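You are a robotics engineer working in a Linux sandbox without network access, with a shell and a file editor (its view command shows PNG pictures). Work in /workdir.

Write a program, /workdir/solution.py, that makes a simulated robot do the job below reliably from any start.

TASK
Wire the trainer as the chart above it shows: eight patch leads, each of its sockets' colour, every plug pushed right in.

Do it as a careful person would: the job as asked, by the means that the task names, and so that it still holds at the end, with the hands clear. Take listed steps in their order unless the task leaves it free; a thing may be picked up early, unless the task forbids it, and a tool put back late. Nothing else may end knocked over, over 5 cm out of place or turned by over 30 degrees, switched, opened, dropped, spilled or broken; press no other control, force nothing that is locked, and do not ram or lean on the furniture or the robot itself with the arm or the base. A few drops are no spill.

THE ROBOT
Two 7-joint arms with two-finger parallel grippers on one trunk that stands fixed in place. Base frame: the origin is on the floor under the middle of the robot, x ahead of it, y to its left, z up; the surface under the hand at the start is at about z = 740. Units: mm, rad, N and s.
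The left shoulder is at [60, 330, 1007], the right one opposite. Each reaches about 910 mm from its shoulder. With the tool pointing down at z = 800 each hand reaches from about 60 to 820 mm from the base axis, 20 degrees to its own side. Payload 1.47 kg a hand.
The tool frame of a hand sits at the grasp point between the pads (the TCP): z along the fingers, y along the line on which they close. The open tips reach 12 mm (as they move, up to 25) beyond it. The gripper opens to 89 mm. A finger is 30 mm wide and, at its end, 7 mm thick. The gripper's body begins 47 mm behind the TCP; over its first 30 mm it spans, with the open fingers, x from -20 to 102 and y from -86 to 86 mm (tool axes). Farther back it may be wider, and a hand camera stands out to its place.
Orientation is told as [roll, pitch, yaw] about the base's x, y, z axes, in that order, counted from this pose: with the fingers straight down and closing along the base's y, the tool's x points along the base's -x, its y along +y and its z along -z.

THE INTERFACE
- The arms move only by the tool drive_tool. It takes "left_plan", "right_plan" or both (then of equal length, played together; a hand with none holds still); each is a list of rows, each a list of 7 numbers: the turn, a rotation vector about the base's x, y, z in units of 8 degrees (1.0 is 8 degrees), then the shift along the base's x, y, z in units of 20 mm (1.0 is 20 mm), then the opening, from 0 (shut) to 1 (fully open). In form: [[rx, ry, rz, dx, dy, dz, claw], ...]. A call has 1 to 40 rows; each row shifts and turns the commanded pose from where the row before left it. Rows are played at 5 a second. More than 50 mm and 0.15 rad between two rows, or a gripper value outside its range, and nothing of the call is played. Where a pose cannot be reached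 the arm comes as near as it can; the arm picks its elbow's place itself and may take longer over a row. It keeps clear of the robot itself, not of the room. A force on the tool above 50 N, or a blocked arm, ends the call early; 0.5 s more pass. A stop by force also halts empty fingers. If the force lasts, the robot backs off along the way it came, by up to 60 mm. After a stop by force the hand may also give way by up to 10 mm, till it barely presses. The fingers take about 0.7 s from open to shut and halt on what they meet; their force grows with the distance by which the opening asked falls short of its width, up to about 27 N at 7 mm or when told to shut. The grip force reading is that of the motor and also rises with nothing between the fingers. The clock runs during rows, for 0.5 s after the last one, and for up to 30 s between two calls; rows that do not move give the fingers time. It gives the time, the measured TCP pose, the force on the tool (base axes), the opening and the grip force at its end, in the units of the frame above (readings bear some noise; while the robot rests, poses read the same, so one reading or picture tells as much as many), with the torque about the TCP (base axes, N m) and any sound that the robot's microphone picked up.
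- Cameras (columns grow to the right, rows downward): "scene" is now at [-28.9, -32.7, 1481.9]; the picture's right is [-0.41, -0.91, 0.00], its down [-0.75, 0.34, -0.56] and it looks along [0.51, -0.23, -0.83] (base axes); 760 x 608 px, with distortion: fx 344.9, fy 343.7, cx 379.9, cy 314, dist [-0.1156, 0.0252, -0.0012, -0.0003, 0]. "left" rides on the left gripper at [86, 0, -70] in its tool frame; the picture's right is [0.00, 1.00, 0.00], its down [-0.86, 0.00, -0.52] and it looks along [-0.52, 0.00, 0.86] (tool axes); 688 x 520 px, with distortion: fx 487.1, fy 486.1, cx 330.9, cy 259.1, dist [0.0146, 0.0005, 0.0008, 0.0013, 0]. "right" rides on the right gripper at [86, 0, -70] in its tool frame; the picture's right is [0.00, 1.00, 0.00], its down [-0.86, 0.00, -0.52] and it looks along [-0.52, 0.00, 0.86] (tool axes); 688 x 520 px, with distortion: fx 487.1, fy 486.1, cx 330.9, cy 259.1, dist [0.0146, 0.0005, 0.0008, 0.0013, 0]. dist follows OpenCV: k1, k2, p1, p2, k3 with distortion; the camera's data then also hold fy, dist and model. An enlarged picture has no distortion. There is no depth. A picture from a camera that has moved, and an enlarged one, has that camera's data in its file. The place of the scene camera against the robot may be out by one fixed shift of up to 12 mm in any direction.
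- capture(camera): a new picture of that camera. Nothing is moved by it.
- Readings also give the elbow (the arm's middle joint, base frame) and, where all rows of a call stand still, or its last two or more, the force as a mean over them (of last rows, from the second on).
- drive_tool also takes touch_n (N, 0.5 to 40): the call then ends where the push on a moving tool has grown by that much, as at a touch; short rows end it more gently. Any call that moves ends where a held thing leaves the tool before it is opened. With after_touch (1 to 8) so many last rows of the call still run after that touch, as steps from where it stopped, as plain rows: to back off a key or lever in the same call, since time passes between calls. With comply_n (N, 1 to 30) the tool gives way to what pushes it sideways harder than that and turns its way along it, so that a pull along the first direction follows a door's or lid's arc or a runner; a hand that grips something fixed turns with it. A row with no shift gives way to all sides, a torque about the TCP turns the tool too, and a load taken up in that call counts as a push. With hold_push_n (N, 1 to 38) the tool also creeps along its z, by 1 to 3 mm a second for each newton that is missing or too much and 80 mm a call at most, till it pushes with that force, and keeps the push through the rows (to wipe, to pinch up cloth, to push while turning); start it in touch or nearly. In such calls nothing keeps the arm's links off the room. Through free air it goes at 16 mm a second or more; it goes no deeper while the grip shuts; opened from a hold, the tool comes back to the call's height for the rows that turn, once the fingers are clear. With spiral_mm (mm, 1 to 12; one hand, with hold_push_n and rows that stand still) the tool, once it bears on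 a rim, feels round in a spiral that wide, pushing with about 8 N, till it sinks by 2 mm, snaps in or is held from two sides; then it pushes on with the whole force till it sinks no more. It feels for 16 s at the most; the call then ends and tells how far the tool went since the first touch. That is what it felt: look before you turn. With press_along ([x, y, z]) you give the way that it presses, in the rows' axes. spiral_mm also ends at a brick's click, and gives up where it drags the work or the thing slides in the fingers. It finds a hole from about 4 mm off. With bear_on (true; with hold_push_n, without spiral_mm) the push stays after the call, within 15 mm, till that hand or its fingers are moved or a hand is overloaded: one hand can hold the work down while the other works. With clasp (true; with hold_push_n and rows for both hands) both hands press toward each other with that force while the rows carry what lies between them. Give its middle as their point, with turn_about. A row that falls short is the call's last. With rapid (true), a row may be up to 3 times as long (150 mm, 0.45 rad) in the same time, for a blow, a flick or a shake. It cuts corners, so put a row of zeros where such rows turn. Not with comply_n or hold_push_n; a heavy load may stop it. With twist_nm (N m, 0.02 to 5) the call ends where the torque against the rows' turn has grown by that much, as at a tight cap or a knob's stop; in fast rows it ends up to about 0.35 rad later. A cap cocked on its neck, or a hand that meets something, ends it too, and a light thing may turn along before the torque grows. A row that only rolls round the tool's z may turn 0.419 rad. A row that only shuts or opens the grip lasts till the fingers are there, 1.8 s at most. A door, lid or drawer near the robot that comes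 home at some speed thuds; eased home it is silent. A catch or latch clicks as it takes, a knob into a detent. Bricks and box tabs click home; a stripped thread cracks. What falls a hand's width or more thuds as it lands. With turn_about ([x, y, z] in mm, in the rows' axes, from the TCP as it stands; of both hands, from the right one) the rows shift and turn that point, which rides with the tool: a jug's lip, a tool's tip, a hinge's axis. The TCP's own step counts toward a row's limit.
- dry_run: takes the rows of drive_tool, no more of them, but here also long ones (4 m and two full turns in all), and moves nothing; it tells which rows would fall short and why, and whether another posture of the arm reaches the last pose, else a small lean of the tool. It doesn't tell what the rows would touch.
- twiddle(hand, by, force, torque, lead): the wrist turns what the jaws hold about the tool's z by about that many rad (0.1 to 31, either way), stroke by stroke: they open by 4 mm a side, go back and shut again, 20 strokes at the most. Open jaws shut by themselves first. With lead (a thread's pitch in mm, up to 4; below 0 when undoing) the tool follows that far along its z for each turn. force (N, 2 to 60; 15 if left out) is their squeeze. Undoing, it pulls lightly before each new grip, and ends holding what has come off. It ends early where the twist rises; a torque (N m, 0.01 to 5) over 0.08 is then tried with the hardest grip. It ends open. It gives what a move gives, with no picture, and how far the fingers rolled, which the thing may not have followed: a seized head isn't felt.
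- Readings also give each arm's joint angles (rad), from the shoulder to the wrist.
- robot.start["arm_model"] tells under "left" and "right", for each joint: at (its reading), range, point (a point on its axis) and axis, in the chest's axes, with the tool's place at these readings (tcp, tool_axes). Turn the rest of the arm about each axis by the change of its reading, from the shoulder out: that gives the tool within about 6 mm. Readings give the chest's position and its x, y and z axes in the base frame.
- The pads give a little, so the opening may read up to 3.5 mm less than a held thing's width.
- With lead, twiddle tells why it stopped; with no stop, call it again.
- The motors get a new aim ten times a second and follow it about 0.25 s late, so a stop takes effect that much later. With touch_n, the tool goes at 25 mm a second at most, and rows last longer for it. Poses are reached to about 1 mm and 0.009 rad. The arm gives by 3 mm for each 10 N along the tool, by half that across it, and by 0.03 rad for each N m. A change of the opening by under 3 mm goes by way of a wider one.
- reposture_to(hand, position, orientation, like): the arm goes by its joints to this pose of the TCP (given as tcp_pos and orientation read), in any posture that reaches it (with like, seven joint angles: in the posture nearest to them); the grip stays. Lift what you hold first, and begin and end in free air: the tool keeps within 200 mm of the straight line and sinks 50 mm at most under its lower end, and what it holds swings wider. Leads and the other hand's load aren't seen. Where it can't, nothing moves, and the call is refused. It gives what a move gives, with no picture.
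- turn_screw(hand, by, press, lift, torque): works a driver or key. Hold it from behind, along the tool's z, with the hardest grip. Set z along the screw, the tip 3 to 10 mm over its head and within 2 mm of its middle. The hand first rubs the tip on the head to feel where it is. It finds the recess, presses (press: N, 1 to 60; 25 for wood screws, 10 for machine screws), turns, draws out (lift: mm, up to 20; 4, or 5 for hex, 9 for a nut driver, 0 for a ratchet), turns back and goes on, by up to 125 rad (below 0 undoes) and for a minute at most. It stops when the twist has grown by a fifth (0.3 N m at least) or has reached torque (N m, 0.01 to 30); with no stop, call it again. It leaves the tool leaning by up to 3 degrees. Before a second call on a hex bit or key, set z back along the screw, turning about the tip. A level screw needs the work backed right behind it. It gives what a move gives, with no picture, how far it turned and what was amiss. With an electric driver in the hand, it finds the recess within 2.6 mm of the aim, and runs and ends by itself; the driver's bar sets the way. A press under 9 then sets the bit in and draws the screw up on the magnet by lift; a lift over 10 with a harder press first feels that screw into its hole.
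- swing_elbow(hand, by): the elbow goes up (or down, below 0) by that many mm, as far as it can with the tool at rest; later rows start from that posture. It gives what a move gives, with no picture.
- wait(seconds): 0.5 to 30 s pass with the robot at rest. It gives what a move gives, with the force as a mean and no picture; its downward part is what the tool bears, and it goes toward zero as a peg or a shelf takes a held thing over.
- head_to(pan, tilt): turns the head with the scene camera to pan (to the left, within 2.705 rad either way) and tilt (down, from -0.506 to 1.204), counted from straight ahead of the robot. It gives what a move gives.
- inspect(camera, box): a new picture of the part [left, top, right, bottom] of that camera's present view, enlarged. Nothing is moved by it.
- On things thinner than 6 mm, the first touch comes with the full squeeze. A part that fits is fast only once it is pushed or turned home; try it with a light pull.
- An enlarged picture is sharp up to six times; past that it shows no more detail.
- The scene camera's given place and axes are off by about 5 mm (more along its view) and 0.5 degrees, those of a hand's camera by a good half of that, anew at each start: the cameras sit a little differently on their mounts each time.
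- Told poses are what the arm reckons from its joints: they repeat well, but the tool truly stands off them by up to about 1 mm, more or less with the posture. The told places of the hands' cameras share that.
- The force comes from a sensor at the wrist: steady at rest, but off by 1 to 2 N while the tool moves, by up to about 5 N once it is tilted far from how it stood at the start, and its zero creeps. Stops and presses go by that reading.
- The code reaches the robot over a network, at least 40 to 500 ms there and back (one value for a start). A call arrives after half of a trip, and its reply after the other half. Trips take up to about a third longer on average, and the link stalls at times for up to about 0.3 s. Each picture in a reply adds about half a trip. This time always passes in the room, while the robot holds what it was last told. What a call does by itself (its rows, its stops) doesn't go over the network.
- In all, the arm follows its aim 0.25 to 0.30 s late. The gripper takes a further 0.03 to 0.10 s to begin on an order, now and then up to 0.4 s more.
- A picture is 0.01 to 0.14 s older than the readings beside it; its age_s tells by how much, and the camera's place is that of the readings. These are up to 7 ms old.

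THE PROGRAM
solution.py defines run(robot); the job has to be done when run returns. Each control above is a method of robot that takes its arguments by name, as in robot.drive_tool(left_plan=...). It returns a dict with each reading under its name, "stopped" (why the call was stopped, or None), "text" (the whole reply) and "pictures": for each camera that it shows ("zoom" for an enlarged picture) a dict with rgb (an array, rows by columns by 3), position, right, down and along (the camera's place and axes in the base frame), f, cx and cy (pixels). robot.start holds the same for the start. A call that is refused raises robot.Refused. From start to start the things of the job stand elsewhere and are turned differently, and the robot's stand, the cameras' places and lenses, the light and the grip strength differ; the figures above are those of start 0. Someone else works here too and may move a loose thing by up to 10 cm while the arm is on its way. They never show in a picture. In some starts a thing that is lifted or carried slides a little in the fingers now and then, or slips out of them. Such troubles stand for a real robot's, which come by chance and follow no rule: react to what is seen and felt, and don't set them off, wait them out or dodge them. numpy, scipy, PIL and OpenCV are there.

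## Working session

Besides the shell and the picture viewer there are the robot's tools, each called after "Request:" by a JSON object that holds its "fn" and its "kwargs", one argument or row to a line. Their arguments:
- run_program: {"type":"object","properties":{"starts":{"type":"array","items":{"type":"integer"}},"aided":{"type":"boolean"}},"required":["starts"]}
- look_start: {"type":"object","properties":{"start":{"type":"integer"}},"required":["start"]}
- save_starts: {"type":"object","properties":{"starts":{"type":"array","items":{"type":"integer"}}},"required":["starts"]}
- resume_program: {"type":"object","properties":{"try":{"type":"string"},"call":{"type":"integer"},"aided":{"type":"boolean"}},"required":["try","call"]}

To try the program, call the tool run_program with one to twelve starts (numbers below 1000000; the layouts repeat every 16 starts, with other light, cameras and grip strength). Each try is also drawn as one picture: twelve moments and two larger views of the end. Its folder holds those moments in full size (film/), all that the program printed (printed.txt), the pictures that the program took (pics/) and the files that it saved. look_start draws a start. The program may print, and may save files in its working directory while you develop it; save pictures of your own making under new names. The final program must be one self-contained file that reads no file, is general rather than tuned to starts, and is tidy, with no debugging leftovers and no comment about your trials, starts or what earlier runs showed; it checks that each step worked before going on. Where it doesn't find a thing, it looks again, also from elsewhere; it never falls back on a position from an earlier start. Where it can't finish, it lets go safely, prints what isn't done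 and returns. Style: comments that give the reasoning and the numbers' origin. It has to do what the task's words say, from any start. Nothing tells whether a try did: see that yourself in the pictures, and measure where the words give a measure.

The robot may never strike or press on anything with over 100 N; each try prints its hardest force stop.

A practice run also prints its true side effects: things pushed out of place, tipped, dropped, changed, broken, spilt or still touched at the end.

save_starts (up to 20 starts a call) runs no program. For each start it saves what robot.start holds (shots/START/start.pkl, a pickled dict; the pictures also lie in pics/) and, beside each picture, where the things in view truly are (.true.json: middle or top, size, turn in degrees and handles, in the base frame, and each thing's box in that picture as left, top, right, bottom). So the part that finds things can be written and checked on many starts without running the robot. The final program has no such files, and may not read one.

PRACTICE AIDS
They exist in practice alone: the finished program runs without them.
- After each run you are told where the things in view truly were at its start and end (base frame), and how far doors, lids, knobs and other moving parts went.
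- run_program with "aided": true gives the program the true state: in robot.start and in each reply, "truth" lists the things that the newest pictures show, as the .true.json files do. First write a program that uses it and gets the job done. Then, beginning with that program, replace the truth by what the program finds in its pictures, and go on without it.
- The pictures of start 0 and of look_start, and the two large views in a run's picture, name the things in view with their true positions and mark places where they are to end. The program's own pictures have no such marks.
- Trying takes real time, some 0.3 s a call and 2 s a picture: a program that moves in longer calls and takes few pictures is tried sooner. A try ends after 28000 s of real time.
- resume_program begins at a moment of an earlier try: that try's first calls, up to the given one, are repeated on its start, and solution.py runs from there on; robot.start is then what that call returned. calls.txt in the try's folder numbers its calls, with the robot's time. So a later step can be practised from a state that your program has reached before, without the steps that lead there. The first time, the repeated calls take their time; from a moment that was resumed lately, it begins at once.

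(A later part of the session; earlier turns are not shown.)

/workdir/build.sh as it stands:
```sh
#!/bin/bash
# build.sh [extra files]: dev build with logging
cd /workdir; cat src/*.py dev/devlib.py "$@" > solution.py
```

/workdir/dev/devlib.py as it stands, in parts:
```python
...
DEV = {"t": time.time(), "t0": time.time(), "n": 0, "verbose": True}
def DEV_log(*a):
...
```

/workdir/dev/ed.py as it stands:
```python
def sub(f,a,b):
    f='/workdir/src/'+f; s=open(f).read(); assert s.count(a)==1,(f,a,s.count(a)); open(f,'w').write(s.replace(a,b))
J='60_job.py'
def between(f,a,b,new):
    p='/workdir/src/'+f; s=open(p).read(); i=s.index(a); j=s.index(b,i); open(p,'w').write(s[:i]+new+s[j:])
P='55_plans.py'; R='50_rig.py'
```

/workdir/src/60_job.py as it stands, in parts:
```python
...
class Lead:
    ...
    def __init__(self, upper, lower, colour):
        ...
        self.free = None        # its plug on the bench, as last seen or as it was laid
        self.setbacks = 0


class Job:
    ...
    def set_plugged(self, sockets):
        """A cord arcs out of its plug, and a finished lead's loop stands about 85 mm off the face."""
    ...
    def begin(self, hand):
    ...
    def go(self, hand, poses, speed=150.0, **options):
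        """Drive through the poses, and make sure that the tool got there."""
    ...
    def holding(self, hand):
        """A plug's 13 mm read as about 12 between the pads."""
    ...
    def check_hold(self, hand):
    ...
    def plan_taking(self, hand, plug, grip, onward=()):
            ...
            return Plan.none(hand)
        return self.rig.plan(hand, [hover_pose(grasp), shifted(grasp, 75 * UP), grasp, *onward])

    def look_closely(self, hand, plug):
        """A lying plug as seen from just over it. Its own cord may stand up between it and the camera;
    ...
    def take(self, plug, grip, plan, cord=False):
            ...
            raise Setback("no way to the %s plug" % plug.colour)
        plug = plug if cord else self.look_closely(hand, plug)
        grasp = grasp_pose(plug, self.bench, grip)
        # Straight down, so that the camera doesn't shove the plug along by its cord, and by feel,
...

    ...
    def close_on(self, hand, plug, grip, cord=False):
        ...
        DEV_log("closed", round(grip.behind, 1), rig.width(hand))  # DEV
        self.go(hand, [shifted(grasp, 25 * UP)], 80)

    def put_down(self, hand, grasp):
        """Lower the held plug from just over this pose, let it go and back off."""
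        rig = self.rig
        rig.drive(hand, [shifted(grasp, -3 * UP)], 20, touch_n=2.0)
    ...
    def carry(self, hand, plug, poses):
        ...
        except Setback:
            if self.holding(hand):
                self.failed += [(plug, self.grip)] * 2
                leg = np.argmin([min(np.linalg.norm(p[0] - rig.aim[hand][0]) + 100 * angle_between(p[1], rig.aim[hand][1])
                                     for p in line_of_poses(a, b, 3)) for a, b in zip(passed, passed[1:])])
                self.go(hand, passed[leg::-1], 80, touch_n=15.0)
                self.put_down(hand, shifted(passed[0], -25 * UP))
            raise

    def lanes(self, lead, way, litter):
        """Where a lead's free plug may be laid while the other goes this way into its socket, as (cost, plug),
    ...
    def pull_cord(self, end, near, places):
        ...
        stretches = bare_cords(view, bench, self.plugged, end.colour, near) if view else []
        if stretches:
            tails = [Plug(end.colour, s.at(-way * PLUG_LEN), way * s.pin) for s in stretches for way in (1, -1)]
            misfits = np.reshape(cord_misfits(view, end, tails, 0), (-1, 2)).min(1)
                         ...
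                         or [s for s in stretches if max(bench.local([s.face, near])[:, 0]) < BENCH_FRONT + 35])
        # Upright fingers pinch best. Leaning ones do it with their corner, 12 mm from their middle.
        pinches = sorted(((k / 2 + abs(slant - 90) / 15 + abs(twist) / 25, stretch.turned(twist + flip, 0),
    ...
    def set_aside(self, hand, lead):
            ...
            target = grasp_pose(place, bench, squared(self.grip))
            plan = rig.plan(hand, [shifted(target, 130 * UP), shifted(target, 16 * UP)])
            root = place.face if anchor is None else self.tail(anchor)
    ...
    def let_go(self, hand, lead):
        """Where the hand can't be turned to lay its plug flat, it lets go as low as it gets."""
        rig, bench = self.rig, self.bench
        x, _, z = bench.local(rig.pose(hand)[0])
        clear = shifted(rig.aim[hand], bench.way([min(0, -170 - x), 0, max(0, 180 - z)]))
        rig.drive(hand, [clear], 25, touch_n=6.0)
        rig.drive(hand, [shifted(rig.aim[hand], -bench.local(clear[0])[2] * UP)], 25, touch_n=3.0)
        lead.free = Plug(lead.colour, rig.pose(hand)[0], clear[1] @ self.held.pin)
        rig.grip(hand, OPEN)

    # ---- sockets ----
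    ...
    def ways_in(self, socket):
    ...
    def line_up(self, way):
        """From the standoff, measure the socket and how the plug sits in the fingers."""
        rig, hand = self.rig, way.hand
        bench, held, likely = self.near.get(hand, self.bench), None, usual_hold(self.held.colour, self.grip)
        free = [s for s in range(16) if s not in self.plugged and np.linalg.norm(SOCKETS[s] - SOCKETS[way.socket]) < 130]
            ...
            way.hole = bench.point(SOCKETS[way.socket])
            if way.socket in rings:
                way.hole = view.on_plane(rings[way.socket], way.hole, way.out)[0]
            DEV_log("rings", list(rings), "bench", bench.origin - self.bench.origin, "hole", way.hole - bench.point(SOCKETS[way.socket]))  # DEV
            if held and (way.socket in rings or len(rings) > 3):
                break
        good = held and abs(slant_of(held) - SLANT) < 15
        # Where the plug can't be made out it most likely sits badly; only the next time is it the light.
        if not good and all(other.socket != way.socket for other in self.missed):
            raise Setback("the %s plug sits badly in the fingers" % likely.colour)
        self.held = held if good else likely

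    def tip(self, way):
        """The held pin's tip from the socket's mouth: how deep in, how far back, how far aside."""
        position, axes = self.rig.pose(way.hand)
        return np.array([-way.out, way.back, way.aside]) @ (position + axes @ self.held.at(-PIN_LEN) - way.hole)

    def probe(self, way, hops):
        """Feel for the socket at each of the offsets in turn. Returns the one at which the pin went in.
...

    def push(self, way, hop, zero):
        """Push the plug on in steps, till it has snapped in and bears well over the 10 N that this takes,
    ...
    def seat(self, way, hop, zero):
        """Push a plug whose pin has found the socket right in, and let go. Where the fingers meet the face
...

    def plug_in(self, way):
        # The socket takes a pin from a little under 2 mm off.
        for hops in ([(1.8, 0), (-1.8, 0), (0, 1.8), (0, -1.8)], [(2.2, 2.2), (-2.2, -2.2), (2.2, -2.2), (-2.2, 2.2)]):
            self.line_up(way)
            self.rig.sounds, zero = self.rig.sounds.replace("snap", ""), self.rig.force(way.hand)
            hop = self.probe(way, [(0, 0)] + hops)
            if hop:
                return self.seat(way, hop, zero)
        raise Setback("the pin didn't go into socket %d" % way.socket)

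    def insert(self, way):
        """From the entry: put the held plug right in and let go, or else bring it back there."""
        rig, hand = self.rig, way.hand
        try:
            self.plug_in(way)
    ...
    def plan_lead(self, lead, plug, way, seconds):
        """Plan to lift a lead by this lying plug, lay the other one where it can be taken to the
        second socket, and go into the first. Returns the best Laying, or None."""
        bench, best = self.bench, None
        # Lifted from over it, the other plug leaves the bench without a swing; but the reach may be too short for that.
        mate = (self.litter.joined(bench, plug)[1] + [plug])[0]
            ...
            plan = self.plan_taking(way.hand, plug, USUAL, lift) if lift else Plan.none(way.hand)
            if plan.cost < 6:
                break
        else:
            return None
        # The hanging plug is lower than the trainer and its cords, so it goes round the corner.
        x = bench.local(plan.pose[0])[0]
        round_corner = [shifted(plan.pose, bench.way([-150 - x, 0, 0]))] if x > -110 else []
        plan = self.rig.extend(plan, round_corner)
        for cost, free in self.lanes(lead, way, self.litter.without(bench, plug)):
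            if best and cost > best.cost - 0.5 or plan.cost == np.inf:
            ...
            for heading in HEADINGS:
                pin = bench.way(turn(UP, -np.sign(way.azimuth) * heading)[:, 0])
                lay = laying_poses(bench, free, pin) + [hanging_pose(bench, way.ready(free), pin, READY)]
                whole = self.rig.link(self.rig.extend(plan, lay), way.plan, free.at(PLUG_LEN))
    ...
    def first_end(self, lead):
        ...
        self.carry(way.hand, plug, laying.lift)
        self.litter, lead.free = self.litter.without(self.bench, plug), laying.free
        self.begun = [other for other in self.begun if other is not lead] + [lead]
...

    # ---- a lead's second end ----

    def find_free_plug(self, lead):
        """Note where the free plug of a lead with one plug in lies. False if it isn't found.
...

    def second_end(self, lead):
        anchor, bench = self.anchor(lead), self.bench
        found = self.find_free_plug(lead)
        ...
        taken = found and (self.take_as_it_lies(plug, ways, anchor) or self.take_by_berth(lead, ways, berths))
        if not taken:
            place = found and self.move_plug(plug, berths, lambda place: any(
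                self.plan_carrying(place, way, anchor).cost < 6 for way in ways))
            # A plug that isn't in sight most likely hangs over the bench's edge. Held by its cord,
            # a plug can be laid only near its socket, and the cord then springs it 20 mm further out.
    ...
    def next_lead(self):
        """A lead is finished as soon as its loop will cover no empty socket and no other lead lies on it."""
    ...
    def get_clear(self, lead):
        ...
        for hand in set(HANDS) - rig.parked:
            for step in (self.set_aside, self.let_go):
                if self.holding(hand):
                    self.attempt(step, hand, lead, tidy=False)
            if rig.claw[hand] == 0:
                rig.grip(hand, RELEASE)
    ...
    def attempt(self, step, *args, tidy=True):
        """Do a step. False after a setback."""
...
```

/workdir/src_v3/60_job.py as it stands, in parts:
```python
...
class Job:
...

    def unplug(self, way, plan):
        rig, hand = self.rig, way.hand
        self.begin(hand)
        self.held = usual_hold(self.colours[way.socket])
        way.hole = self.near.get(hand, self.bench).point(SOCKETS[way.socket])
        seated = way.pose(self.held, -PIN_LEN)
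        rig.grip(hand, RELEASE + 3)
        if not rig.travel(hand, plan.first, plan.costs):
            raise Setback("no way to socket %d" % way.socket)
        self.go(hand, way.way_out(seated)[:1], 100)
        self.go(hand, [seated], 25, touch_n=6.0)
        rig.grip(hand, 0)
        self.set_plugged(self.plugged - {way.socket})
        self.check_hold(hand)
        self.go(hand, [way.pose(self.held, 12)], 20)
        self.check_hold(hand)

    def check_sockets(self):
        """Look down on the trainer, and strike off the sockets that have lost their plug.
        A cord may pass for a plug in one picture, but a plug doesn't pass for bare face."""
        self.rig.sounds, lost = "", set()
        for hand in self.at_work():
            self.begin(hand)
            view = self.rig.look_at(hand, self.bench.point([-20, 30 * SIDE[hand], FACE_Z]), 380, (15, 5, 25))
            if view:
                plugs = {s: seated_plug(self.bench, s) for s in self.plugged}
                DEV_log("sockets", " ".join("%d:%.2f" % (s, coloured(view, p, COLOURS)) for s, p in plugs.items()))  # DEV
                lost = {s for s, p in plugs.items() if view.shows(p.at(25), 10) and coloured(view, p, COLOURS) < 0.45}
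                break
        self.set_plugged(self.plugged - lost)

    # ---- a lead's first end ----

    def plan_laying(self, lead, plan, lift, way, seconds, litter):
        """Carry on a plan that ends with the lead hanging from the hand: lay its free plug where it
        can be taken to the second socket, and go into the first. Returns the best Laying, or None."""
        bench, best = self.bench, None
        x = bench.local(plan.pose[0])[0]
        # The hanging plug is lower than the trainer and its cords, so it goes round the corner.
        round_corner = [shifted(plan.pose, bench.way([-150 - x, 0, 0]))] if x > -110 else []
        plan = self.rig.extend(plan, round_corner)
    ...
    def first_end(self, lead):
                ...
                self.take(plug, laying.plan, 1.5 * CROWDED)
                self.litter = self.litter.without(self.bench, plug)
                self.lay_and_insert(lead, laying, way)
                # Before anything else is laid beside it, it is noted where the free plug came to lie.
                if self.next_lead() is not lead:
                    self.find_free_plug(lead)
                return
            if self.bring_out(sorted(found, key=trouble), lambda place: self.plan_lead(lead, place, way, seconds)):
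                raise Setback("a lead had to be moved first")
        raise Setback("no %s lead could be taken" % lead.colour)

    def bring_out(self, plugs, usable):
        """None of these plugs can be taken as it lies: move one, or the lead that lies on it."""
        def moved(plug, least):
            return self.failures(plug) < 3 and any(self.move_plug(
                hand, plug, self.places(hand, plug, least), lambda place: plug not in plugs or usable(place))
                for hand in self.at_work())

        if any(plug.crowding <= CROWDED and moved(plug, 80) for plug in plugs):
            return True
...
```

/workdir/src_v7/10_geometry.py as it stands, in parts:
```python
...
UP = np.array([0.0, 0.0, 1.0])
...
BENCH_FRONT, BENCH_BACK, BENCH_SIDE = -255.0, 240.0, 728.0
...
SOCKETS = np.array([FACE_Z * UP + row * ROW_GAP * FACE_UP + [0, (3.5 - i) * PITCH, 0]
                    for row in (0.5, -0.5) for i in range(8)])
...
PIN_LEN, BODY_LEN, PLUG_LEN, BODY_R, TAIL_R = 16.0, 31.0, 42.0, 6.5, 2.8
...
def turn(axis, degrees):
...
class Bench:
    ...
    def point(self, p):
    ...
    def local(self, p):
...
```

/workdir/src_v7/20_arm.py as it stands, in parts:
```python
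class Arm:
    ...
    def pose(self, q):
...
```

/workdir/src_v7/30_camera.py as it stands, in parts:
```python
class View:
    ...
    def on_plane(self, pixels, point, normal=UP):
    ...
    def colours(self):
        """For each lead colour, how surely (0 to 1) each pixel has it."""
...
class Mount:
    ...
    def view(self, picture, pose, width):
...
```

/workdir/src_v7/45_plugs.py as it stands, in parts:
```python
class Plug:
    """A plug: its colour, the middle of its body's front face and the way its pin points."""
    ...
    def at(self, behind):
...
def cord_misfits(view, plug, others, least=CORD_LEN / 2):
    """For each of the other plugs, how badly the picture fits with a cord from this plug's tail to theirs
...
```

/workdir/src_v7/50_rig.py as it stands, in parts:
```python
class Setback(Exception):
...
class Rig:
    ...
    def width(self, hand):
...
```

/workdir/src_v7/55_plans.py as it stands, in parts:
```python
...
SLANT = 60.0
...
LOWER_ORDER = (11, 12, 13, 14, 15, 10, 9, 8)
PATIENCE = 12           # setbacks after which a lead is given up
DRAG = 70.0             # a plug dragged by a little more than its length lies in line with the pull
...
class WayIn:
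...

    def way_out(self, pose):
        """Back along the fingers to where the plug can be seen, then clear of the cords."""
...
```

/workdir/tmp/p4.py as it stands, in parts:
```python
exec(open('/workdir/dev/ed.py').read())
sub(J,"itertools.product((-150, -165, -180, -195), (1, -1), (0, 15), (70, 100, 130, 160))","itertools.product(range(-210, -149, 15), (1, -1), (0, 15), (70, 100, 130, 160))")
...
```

```bash
cd /workdir; cat > tmp/ed20.py <<'EOF'
exec(open('/workdir/dev/ed.py').read())
# hold checks
sub(J,'''        self.go(hand, [shifted(grasp, 25 * UP)], 80)

    def put_down''','''        self.go(hand, [shifted(grasp, 25 * UP)], 80)
        if not cord:
            self.check_hold(hand)

    def put_down''')
sub(J,'''                self.put_down(hand, shifted(passed[0], -25 * UP))
            raise
''','''                self.put_down(hand, shifted(passed[0], -25 * UP))
            raise
        self.check_hold(hand)
''')
sub(J,'''            for step in (self.set_aside, self.let_go):
                if self.holding(hand):
                    self.attempt(step, hand, lead, tidy=False)
''','''            if self.holding(hand):
                self.attempt(self.set_aside, hand, lead, tidy=False)
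            # A plug that has slipped may still hang from the fingers by its cord.
            if rig.claw[hand] == 0 and rig.width(hand) > 1:
                self.attempt(self.let_go, hand, lead, tidy=False)
''')
sub(J,'''        """Where the hand can't be turned to lay its plug flat, it lets go as low as it gets."""
        rig, bench = self.rig, self.bench
        x, _, z = bench.local(rig.pose(hand)[0])
        clear = shifted(rig.aim[hand], bench.way([min(0, -170 - x), 0, max(0, 180 - z)]))
        rig.drive(hand, [clear], 25, touch_n=6.0)
        rig.drive(hand, [shifted(rig.aim[hand], -bench.local(clear[0])[2] * UP)], 25, touch_n=3.0)
        lead.free = Plug(lead.colour, rig.pose(hand)[0], clear[1] @ self.held.pin)
        rig.grip(hand, OPEN)
''','''        """Where the hand can't lay its plug flat, it lets go of the lead in front of the trainer, as low as it gets."""
        rig, bench = self.rig, self.bench
        x, _, z = bench.local(rig.pose(hand)[0])
        if z > 70:
            rig.drive(hand, [shifted(rig.aim[hand], bench.way([min(0, -170 - x), 0, max(0, 180 - z)]))], 25, touch_n=6.0)
            rig.drive(hand, [shifted(rig.aim[hand], (30 - bench.local(rig.aim[hand][0])[2]) * UP)], 25, touch_n=3.0)
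            lead.free = Plug(lead.colour, rig.pose(hand)[0], rig.pose(hand)[1] @ self.held.pin)
        rig.grip(hand, OPEN)
''')
# high hover
sub(J,'''        return self.rig.plan(hand, [hover_pose(grasp), shifted(grasp, 75 * UP), grasp, *onward])
''','''        return self.rig.plan(hand, [*self.descent(grasp), shifted(grasp, 75 * UP), grasp, *onward])

    def descent(self, grasp):
        """The poses from the end of free travel to the hover. Near plugged cords that travel ends higher,
        since a finger could hook a loop on its way."""
        hover, cords = hover_pose(grasp), self.rig.cords
        near = (np.linalg.norm(cords[:, :3] - hover[0], axis=1) - cords[:, 3]).min(initial=np.inf) < 50
        return [shifted(hover, 70 * UP), hover] if near else [hover]
''')
sub(J,'''        plug = plug if cord else self.look_closely(hand, plug)
''','''        for hover in self.descent(grasp_pose(plug, self.bench, grip))[1:]:
            self.go(hand, [hover], 25, touch_n=5.0)
        plug = plug if cord else self.look_closely(hand, plug)
''')
sub(J,"rig.plan(hand, [shifted(target, 130 * UP), shifted(target, 16 * UP)])","rig.plan(hand, [shifted(target, 175 * UP), shifted(target, 16 * UP)])")
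# pull cord only where it crosses the edge
sub(J,'''        if stretches:
            tails =''','''        at_edge = [s for s in stretches if bench.local(s.face)[0] < BENCH_FRONT + 35]
        over_edge = bench.local(near)[0] < BENCH_FRONT + 35
        if not stretches or bench.local(near)[0] < BENCH_FRONT and not at_edge:
            return None
        if stretches:
            tails =''')
between(J,"        at_edge = [s for s","        # Upright fingers pinch best.",'''        at_edge = [s for s in stretches if max(bench.local([s.face, near])[:, 0]) < BENCH_FRONT + 35]
        if not (at_edge if bench.local(near)[0] < BENCH_FRONT else stretches):
            return None
        tails = [Plug(end.colour, s.at(-way * PLUG_LEN), way * s.pin) for s in stretches for way in (1, -1)]
        misfits = np.reshape(cord_misfits(view, end, tails, 0), (-1, 2)).min(1)
        DEV_log("stretches", [(bench.local(s.face)[:2].round().tolist(), round(float(m), 1)) for s, m in zip(stretches, misfits)])  # DEV
        stretches = [s for s, misfit in zip(stretches, misfits) if misfit < min(misfits.min() + 5, 30)] or at_edge
''')
# line up: covered socket
between(J,"            if held and (way.socket in rings or len(rings) > 3):","    def tip(self, way):",'''            if held and (way.socket in rings or len(rings) > 3):
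                break
        good = held and abs(slant_of(held) - SLANT) < 15
        misses = sum(other.socket == way.socket for other in self.missed)
        # Where the plug can't be made out it most likely sits badly; only the next time is it the light.
        if not good and not misses:
            raise Setback("the %s plug sits badly in the fingers" % likely.colour)
        # A cord that hides the socket from all sides lies across it, and would be pinched under the plug.
        if not seen and misses < 3:
            raise Setback("a cord lies across socket %d" % way.socket)
        self.held = held if good else likely

''')
sub(J,'''            if way.socket in rings:
                way.hole = view.on_plane(rings[way.socket], way.hole, way.out)[0]
''','''            if way.socket in rings:
                way.hole = view.on_plane(rings[way.socket], way.hole, way.out)[0]
            seen = seen or way.socket in rings or len(rings) > 3
''')
sub(J,"bench, held, likely = self.near.get(hand, self.bench), None, usual_hold(self.held.colour, self.grip)","bench, likely = self.near.get(hand, self.bench), usual_hold(self.held.colour, self.grip)\n        held, seen = None, False")
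between(J,"    def probe(self, way, hops):","    def push(self, way, hop, zero):",'''    def feel(self, way, hop, clear=9.0):
        """Advance the pin at an offset from the socket till it bears. Returns how deep it got.
        A pin that misses stops dead at the face; one that is in slides on with 2 to 3 N."""
        self.go(way.hand, [way.pose(self.held, clear, *hop)], 60)
        before = self.tip(way)  # DEV
        self.rig.drive(way.hand, [way.pose(self.held, -9, *hop)], 9, touch_n=6.0)
        DEV_log("probe", hop, "from", before, "to", self.tip(way), "F", np.array([-way.out, way.back, way.aside]) @ self.rig.force(way.hand))  # DEV
        self.check_hold(way.hand)
        return self.tip(way)[0]

    def gauge(self, way):
        """The camera can't tell how far the plug stands out of the fingers, but a touch on the socket's ring does."""
        further = float(np.clip(-0.5 - self.feel(way, (6, 0), 15), -10, 10))
        self.grip = self.grip._replace(behind=self.grip.behind + further)
        self.held = Plug(self.held.colour, self.held.at(-further), self.held.pin)
        DEV_log("gauged", round(further, 1), round(self.grip.behind, 1))  # DEV
        self.go(way.hand, [way.pose(self.held, 9, 6, 0)], 40)

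    def probe(self, way, hops):
        """Feel for the socket at each of the offsets in turn. Returns the one at which the pin went in.
        The pin is lifted between tries, since sliding it over the face turns the plug in the fingers."""
        for hop in hops:
            if self.feel(way, hop) > 4.5:
                return hop
            self.go(way.hand, [way.pose(self.held, 9, *hop)], 40)
        return None

''')
between(J,"    def plug_in(self, way):","    def insert(self, way):",'''    def plug_in(self, way):
        # The socket takes a pin from a little under 2 mm off.
        cross = [(1.8, 0), (-1.8, 0), (0, 1.8), (0, -1.8)]
        for count, hops in enumerate(([], cross, [(2.2, 2.2), (-2.2, -2.2), (2.2, -2.2), (-2.2, 2.2)])):
            self.line_up(way)
            if count or self.grip.behind != GRIP_BEHIND:
                self.gauge(way)
            self.rig.sounds, zero = self.rig.sounds.replace("snap", ""), self.rig.force(way.hand)
            hop = self.probe(way, [(0, 0)] + hops)
            if hop:
                return self.seat(way, hop, zero)
        raise Setback("the pin didn't go into socket %d" % way.socket)

''')
# split plan_lead, first_end
sub(J,'''        second socket, and go into the first. Returns the best Laying, or None."""
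        bench, best = self.bench, None
''','''        second socket, and go into the first. Returns the best Laying, or None."""
        bench = self.bench
''')
sub(J,'''            if plan.cost < 6:
                break
        else:
            return None
        # The hanging plug''','''            if plan.cost < 6:
                return self.plan_laying(lead, plan, lift, way, seconds, self.litter.without(bench, plug))
        return None

    def plan_laying(self, lead, plan, lift, way, seconds, litter):
        """The best Laying that goes on from a plan whose last poses, `lift`, hang a lead from the hand, or None."""
        bench, best = self.bench, None
        # The hanging plug''')
sub(J,"self.lanes(lead, way, self.litter.without(bench, plug)):","self.lanes(lead, way, litter):")
between(J,"        self.litter, lead.free = self.litter.without(self.bench, plug), laying.free","    # ---- a lead's second end ----",'''        self.litter = self.litter.without(self.bench, plug)
        self.lay_and_insert(lead, way, laying)

    def lay_and_insert(self, lead, way, laying):
        """With a lead hanging from the hand: lay its free plug down, and put the held one in."""
        lead.free, lead.laid_after = laying.free, lead.setbacks
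        self.begun = [other for other in self.begun if other is not lead] + [lead]
        self.go(way.hand, laying.over, 150, gently=True)
        self.go(way.hand, laying.lay, 110)
        self.check_hold(way.hand)
        self.litter.add(self.bench, laying.free)
        self.rig.swivel(way.plan, laying.free.at(PLUG_LEN))
        self.insert(way)
        # Before anything else is laid beside it, it is noted where the free plug came to lie.
        if self.next_lead() is not lead:
            self.find_free_plug(lead)

''')
sub(J,'''        self.setbacks = 0
''','''        self.setbacks = 0
        self.laid_after = 0     # how many of them came before it was last laid
''')
sub(J,'''    def second_end(self, lead):
''','''    def unplug(self, way, plan):
        """Go in by a socket's way out, and pull its plug."""
        rig, hand = self.rig, way.hand
        self.begin(hand)
        self.grip, self.held = USUAL, usual_hold(self.colours[way.socket])
        way.hole = self.near.get(hand, self.bench).point(SOCKETS[way.socket])
        rig.grip(hand, RELEASE + 4)
        if not rig.travel(hand, plan.first, plan.costs):
            raise Setback("no way to socket %d" % way.socket)
        seated = way.pose(self.held, -PIN_LEN)
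        self.go(hand, [way.way_out(seated)[0], seated], 25, touch_n=5.0)
        rig.grip(hand, 0)
        if 11.2 < rig.width(hand) < 14:
            rig.drive(hand, [way.pose(self.held, 12)], 20)
        DEV_log("unplug", rig.width(hand), self.tip(way), rig.sounds[-80:])  # DEV
        if self.tip(way)[0] > 0 or not self.holding(hand):
            rig.grip(hand, RELEASE)
            raise Setback("the plug in socket %d couldn't be pulled" % way.socket)
        self.set_plugged(self.plugged - {way.socket})
        self.go(hand, [way.standoff(self.held), way.entry()], 60)

    def lay_again(self, lead, seconds):
        """The last resort where a free plug can't be taken: pull the other one out, lift the lead by it and lay
        it anew. The free plug may lie on the trainer, so it is lifted 130 mm higher than from the bench.
        Returns False if there is no way to do that."""
        rig, bench, anchor, held = self.rig, self.bench, self.anchor(lead), usual_hold(None)
        litter, below = self.litter.without(bench, lead.free, 0), bench.point([-150, SOCKETS[anchor, 1], 0])
        for way, heading in itertools.product(self.ways_in(anchor), HEADINGS):
            level, top = (hanging_pose(bench, below, way.heading(heading), height) for height in (READY, HANG + 130))
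            laying = self.plan_laying(lead, rig.plan(way.hand, [level, top]), [top], way, seconds, litter)
            if laying:
                plan = rig.link(rig.plan(way.hand, [*way.in_and_out(held)[::-1], way.entry()], keep=30), laying.plan, below)
                if plan.cost < 9:
                    DEV_log("lay again", way.hand, way.azimuth, round(plan.cost, 1), round(laying.cost, 1), bench.local(laying.free.face), laying.free.pin)  # DEV
                    self.unplug(way, plan)
                    rig.swivel(laying.plan, below)
                    self.go(way.hand, laying.lift, 25, touch_n=6.0)
                    self.litter = litter
                    self.lay_and_insert(lead, way, laying)
                    return True
        return False

    def second_end(self, lead):
''')
sub(J,'''        if not taken:
            place = found''','''        if not taken:
            if lead.setbacks > lead.laid_after + 4 and self.lay_again(lead, ways):
                raise Setback("the %s lead had to be laid again" % lead.colour)
            place = found''')
sub(J,"                pin = bench.way(turn(UP, -np.sign(way.azimuth) * heading)[:, 0])\n","                pin = way.heading(heading)\n")
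sub(P,'''    def way_out(self, pose):''','''    def heading(self, degrees):
        """A level direction, turned from the wall toward the way that the fingers will point at the socket."""
        return self.bench.way(turn(UP, -np.sign(self.azimuth) * degrees)[:, 0])

    def way_out(self, pose):''')
sub(P,"PATIENCE = 12 ","PATIENCE = 16 ")
EOF
cp -r src src_v7b; python tmp/ed20.py && ./build.sh && python dev/undef.py
```

```text
unused ['__init__']
```

```bash
cd /workdir; cat > tmp/ed21.py <<'EOF'
exec(open('/workdir/dev/ed.py').read())
between(J,"    def plug_in(self, way):","    def insert(self, way):",'''    def plug_in(self, way):
        """Find the socket with the pin, and seat the plug. The socket takes a pin from a little under 2 mm off.
        After a miss, or with a short hold, the plug is measured anew, and tried round about."""
        searches = [[(1.8, 0), (-1.8, 0), (0, 1.8), (0, -1.8)], [(2.2, 2.2), (-2.2, -2.2), (2.2, -2.2), (-2.2, 2.2)]]
        self.line_up(way)
        for hops in [[]] * (self.grip.behind == GRIP_BEHIND) + searches:
            if hops:
                self.gauge(way)
                self.line_up(way)
            self.rig.sounds, zero = self.rig.sounds.replace("snap", ""), self.rig.force(way.hand)
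            hop = self.probe(way, [(0, 0)] + hops)
            if hop:
                return self.seat(way, hop, zero)
        raise Setback("the pin didn't go into socket %d" % way.socket)

''')
sub(J,'''        self.held = Plug(self.held.colour, self.held.at(-further), self.held.pin)
''','''        self.held = Plug(self.held.colour, self.held.at(-further), self.held.pin)
''')
sub(J,'''                raise Setback("the %s lead had to be laid again" % lead.colour)
''','''                return
''')
EOF
python tmp/ed21.py; cat > tmp/t40.py <<'EOF'
import glob,re
out=[];n=0
for f in sorted(glob.glob('/workdir/runs/02[01]_*/log.txt')+glob.glob('/workdir/runs/018_*/log.txt')):
    tgt=None;prev=False
    for l in open(f):
        m=re.search(r'=== lead (\d+) (\d+) (\w+)',l)
        if m: u,lo,a=m.groups(); tgt=int(lo) if a=='None' else int(u)+int(lo)-int(a)
        m=re.search(r'^\[(\d+) .*\] rings \[([\d, ]*)\]',l)
        if m:
            r=[int(x) for x in m.group(2).split(',') if x.strip()]
            n+=1
            if tgt not in r and len(r)>3: out.append((f.split('/')[-2],int(m.group(1)),tgt))
print(n,len(out)); print(' '.join('%d:%s:%d'%(int(a[:3]),a.split('start')[1],c)+'/%d'%t for a,c,t in out))
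EOF
python tmp/t40.py
```

```text
733 47
18:32:112/14 18:34:37/12 18:34:75/13 18:36:428/3 18:36:449/3 18:36:453/3 18:41:76/13 18:43:38/12 18:43:77/13 18:43:131/14 20:48:40/11 20:48:114/13 20:48:188/14 20:49:35/11 20:50:75/12 20:50:150/3 20:50:327/5 20:50:493/5 20:50:510/5 20:50:514/5 20:50:560/5 20:50:1143/2 20:51:83/12 20:53:35/11 20:53:185/3 20:53:206/3 20:53:256/3 20:54:216/14 20:55:34/11 20:56:34/11 20:57:37/11 20:57:99/12 20:58:34/11 20:58:110/13 21:60:242/14 21:62:73/12 21:62:217/14 21:63:35/11 21:63:404/5 21:64:37/11 21:65:37/11 21:67:191/14 21:69:77/12 21:69:117/13 21:69:180/14 21:71:35/11 21:71:77/12
```

```bash
cd /workdir; python dev/pv.py 4 420 18:36:428 20:50:150 20:50:327 20:50:493 20:53:185 21:63:404 21:60:242 21:62:73 21:64:37 21:69:117 20:48:114 20:50:1143
```

```text
(no output)
```

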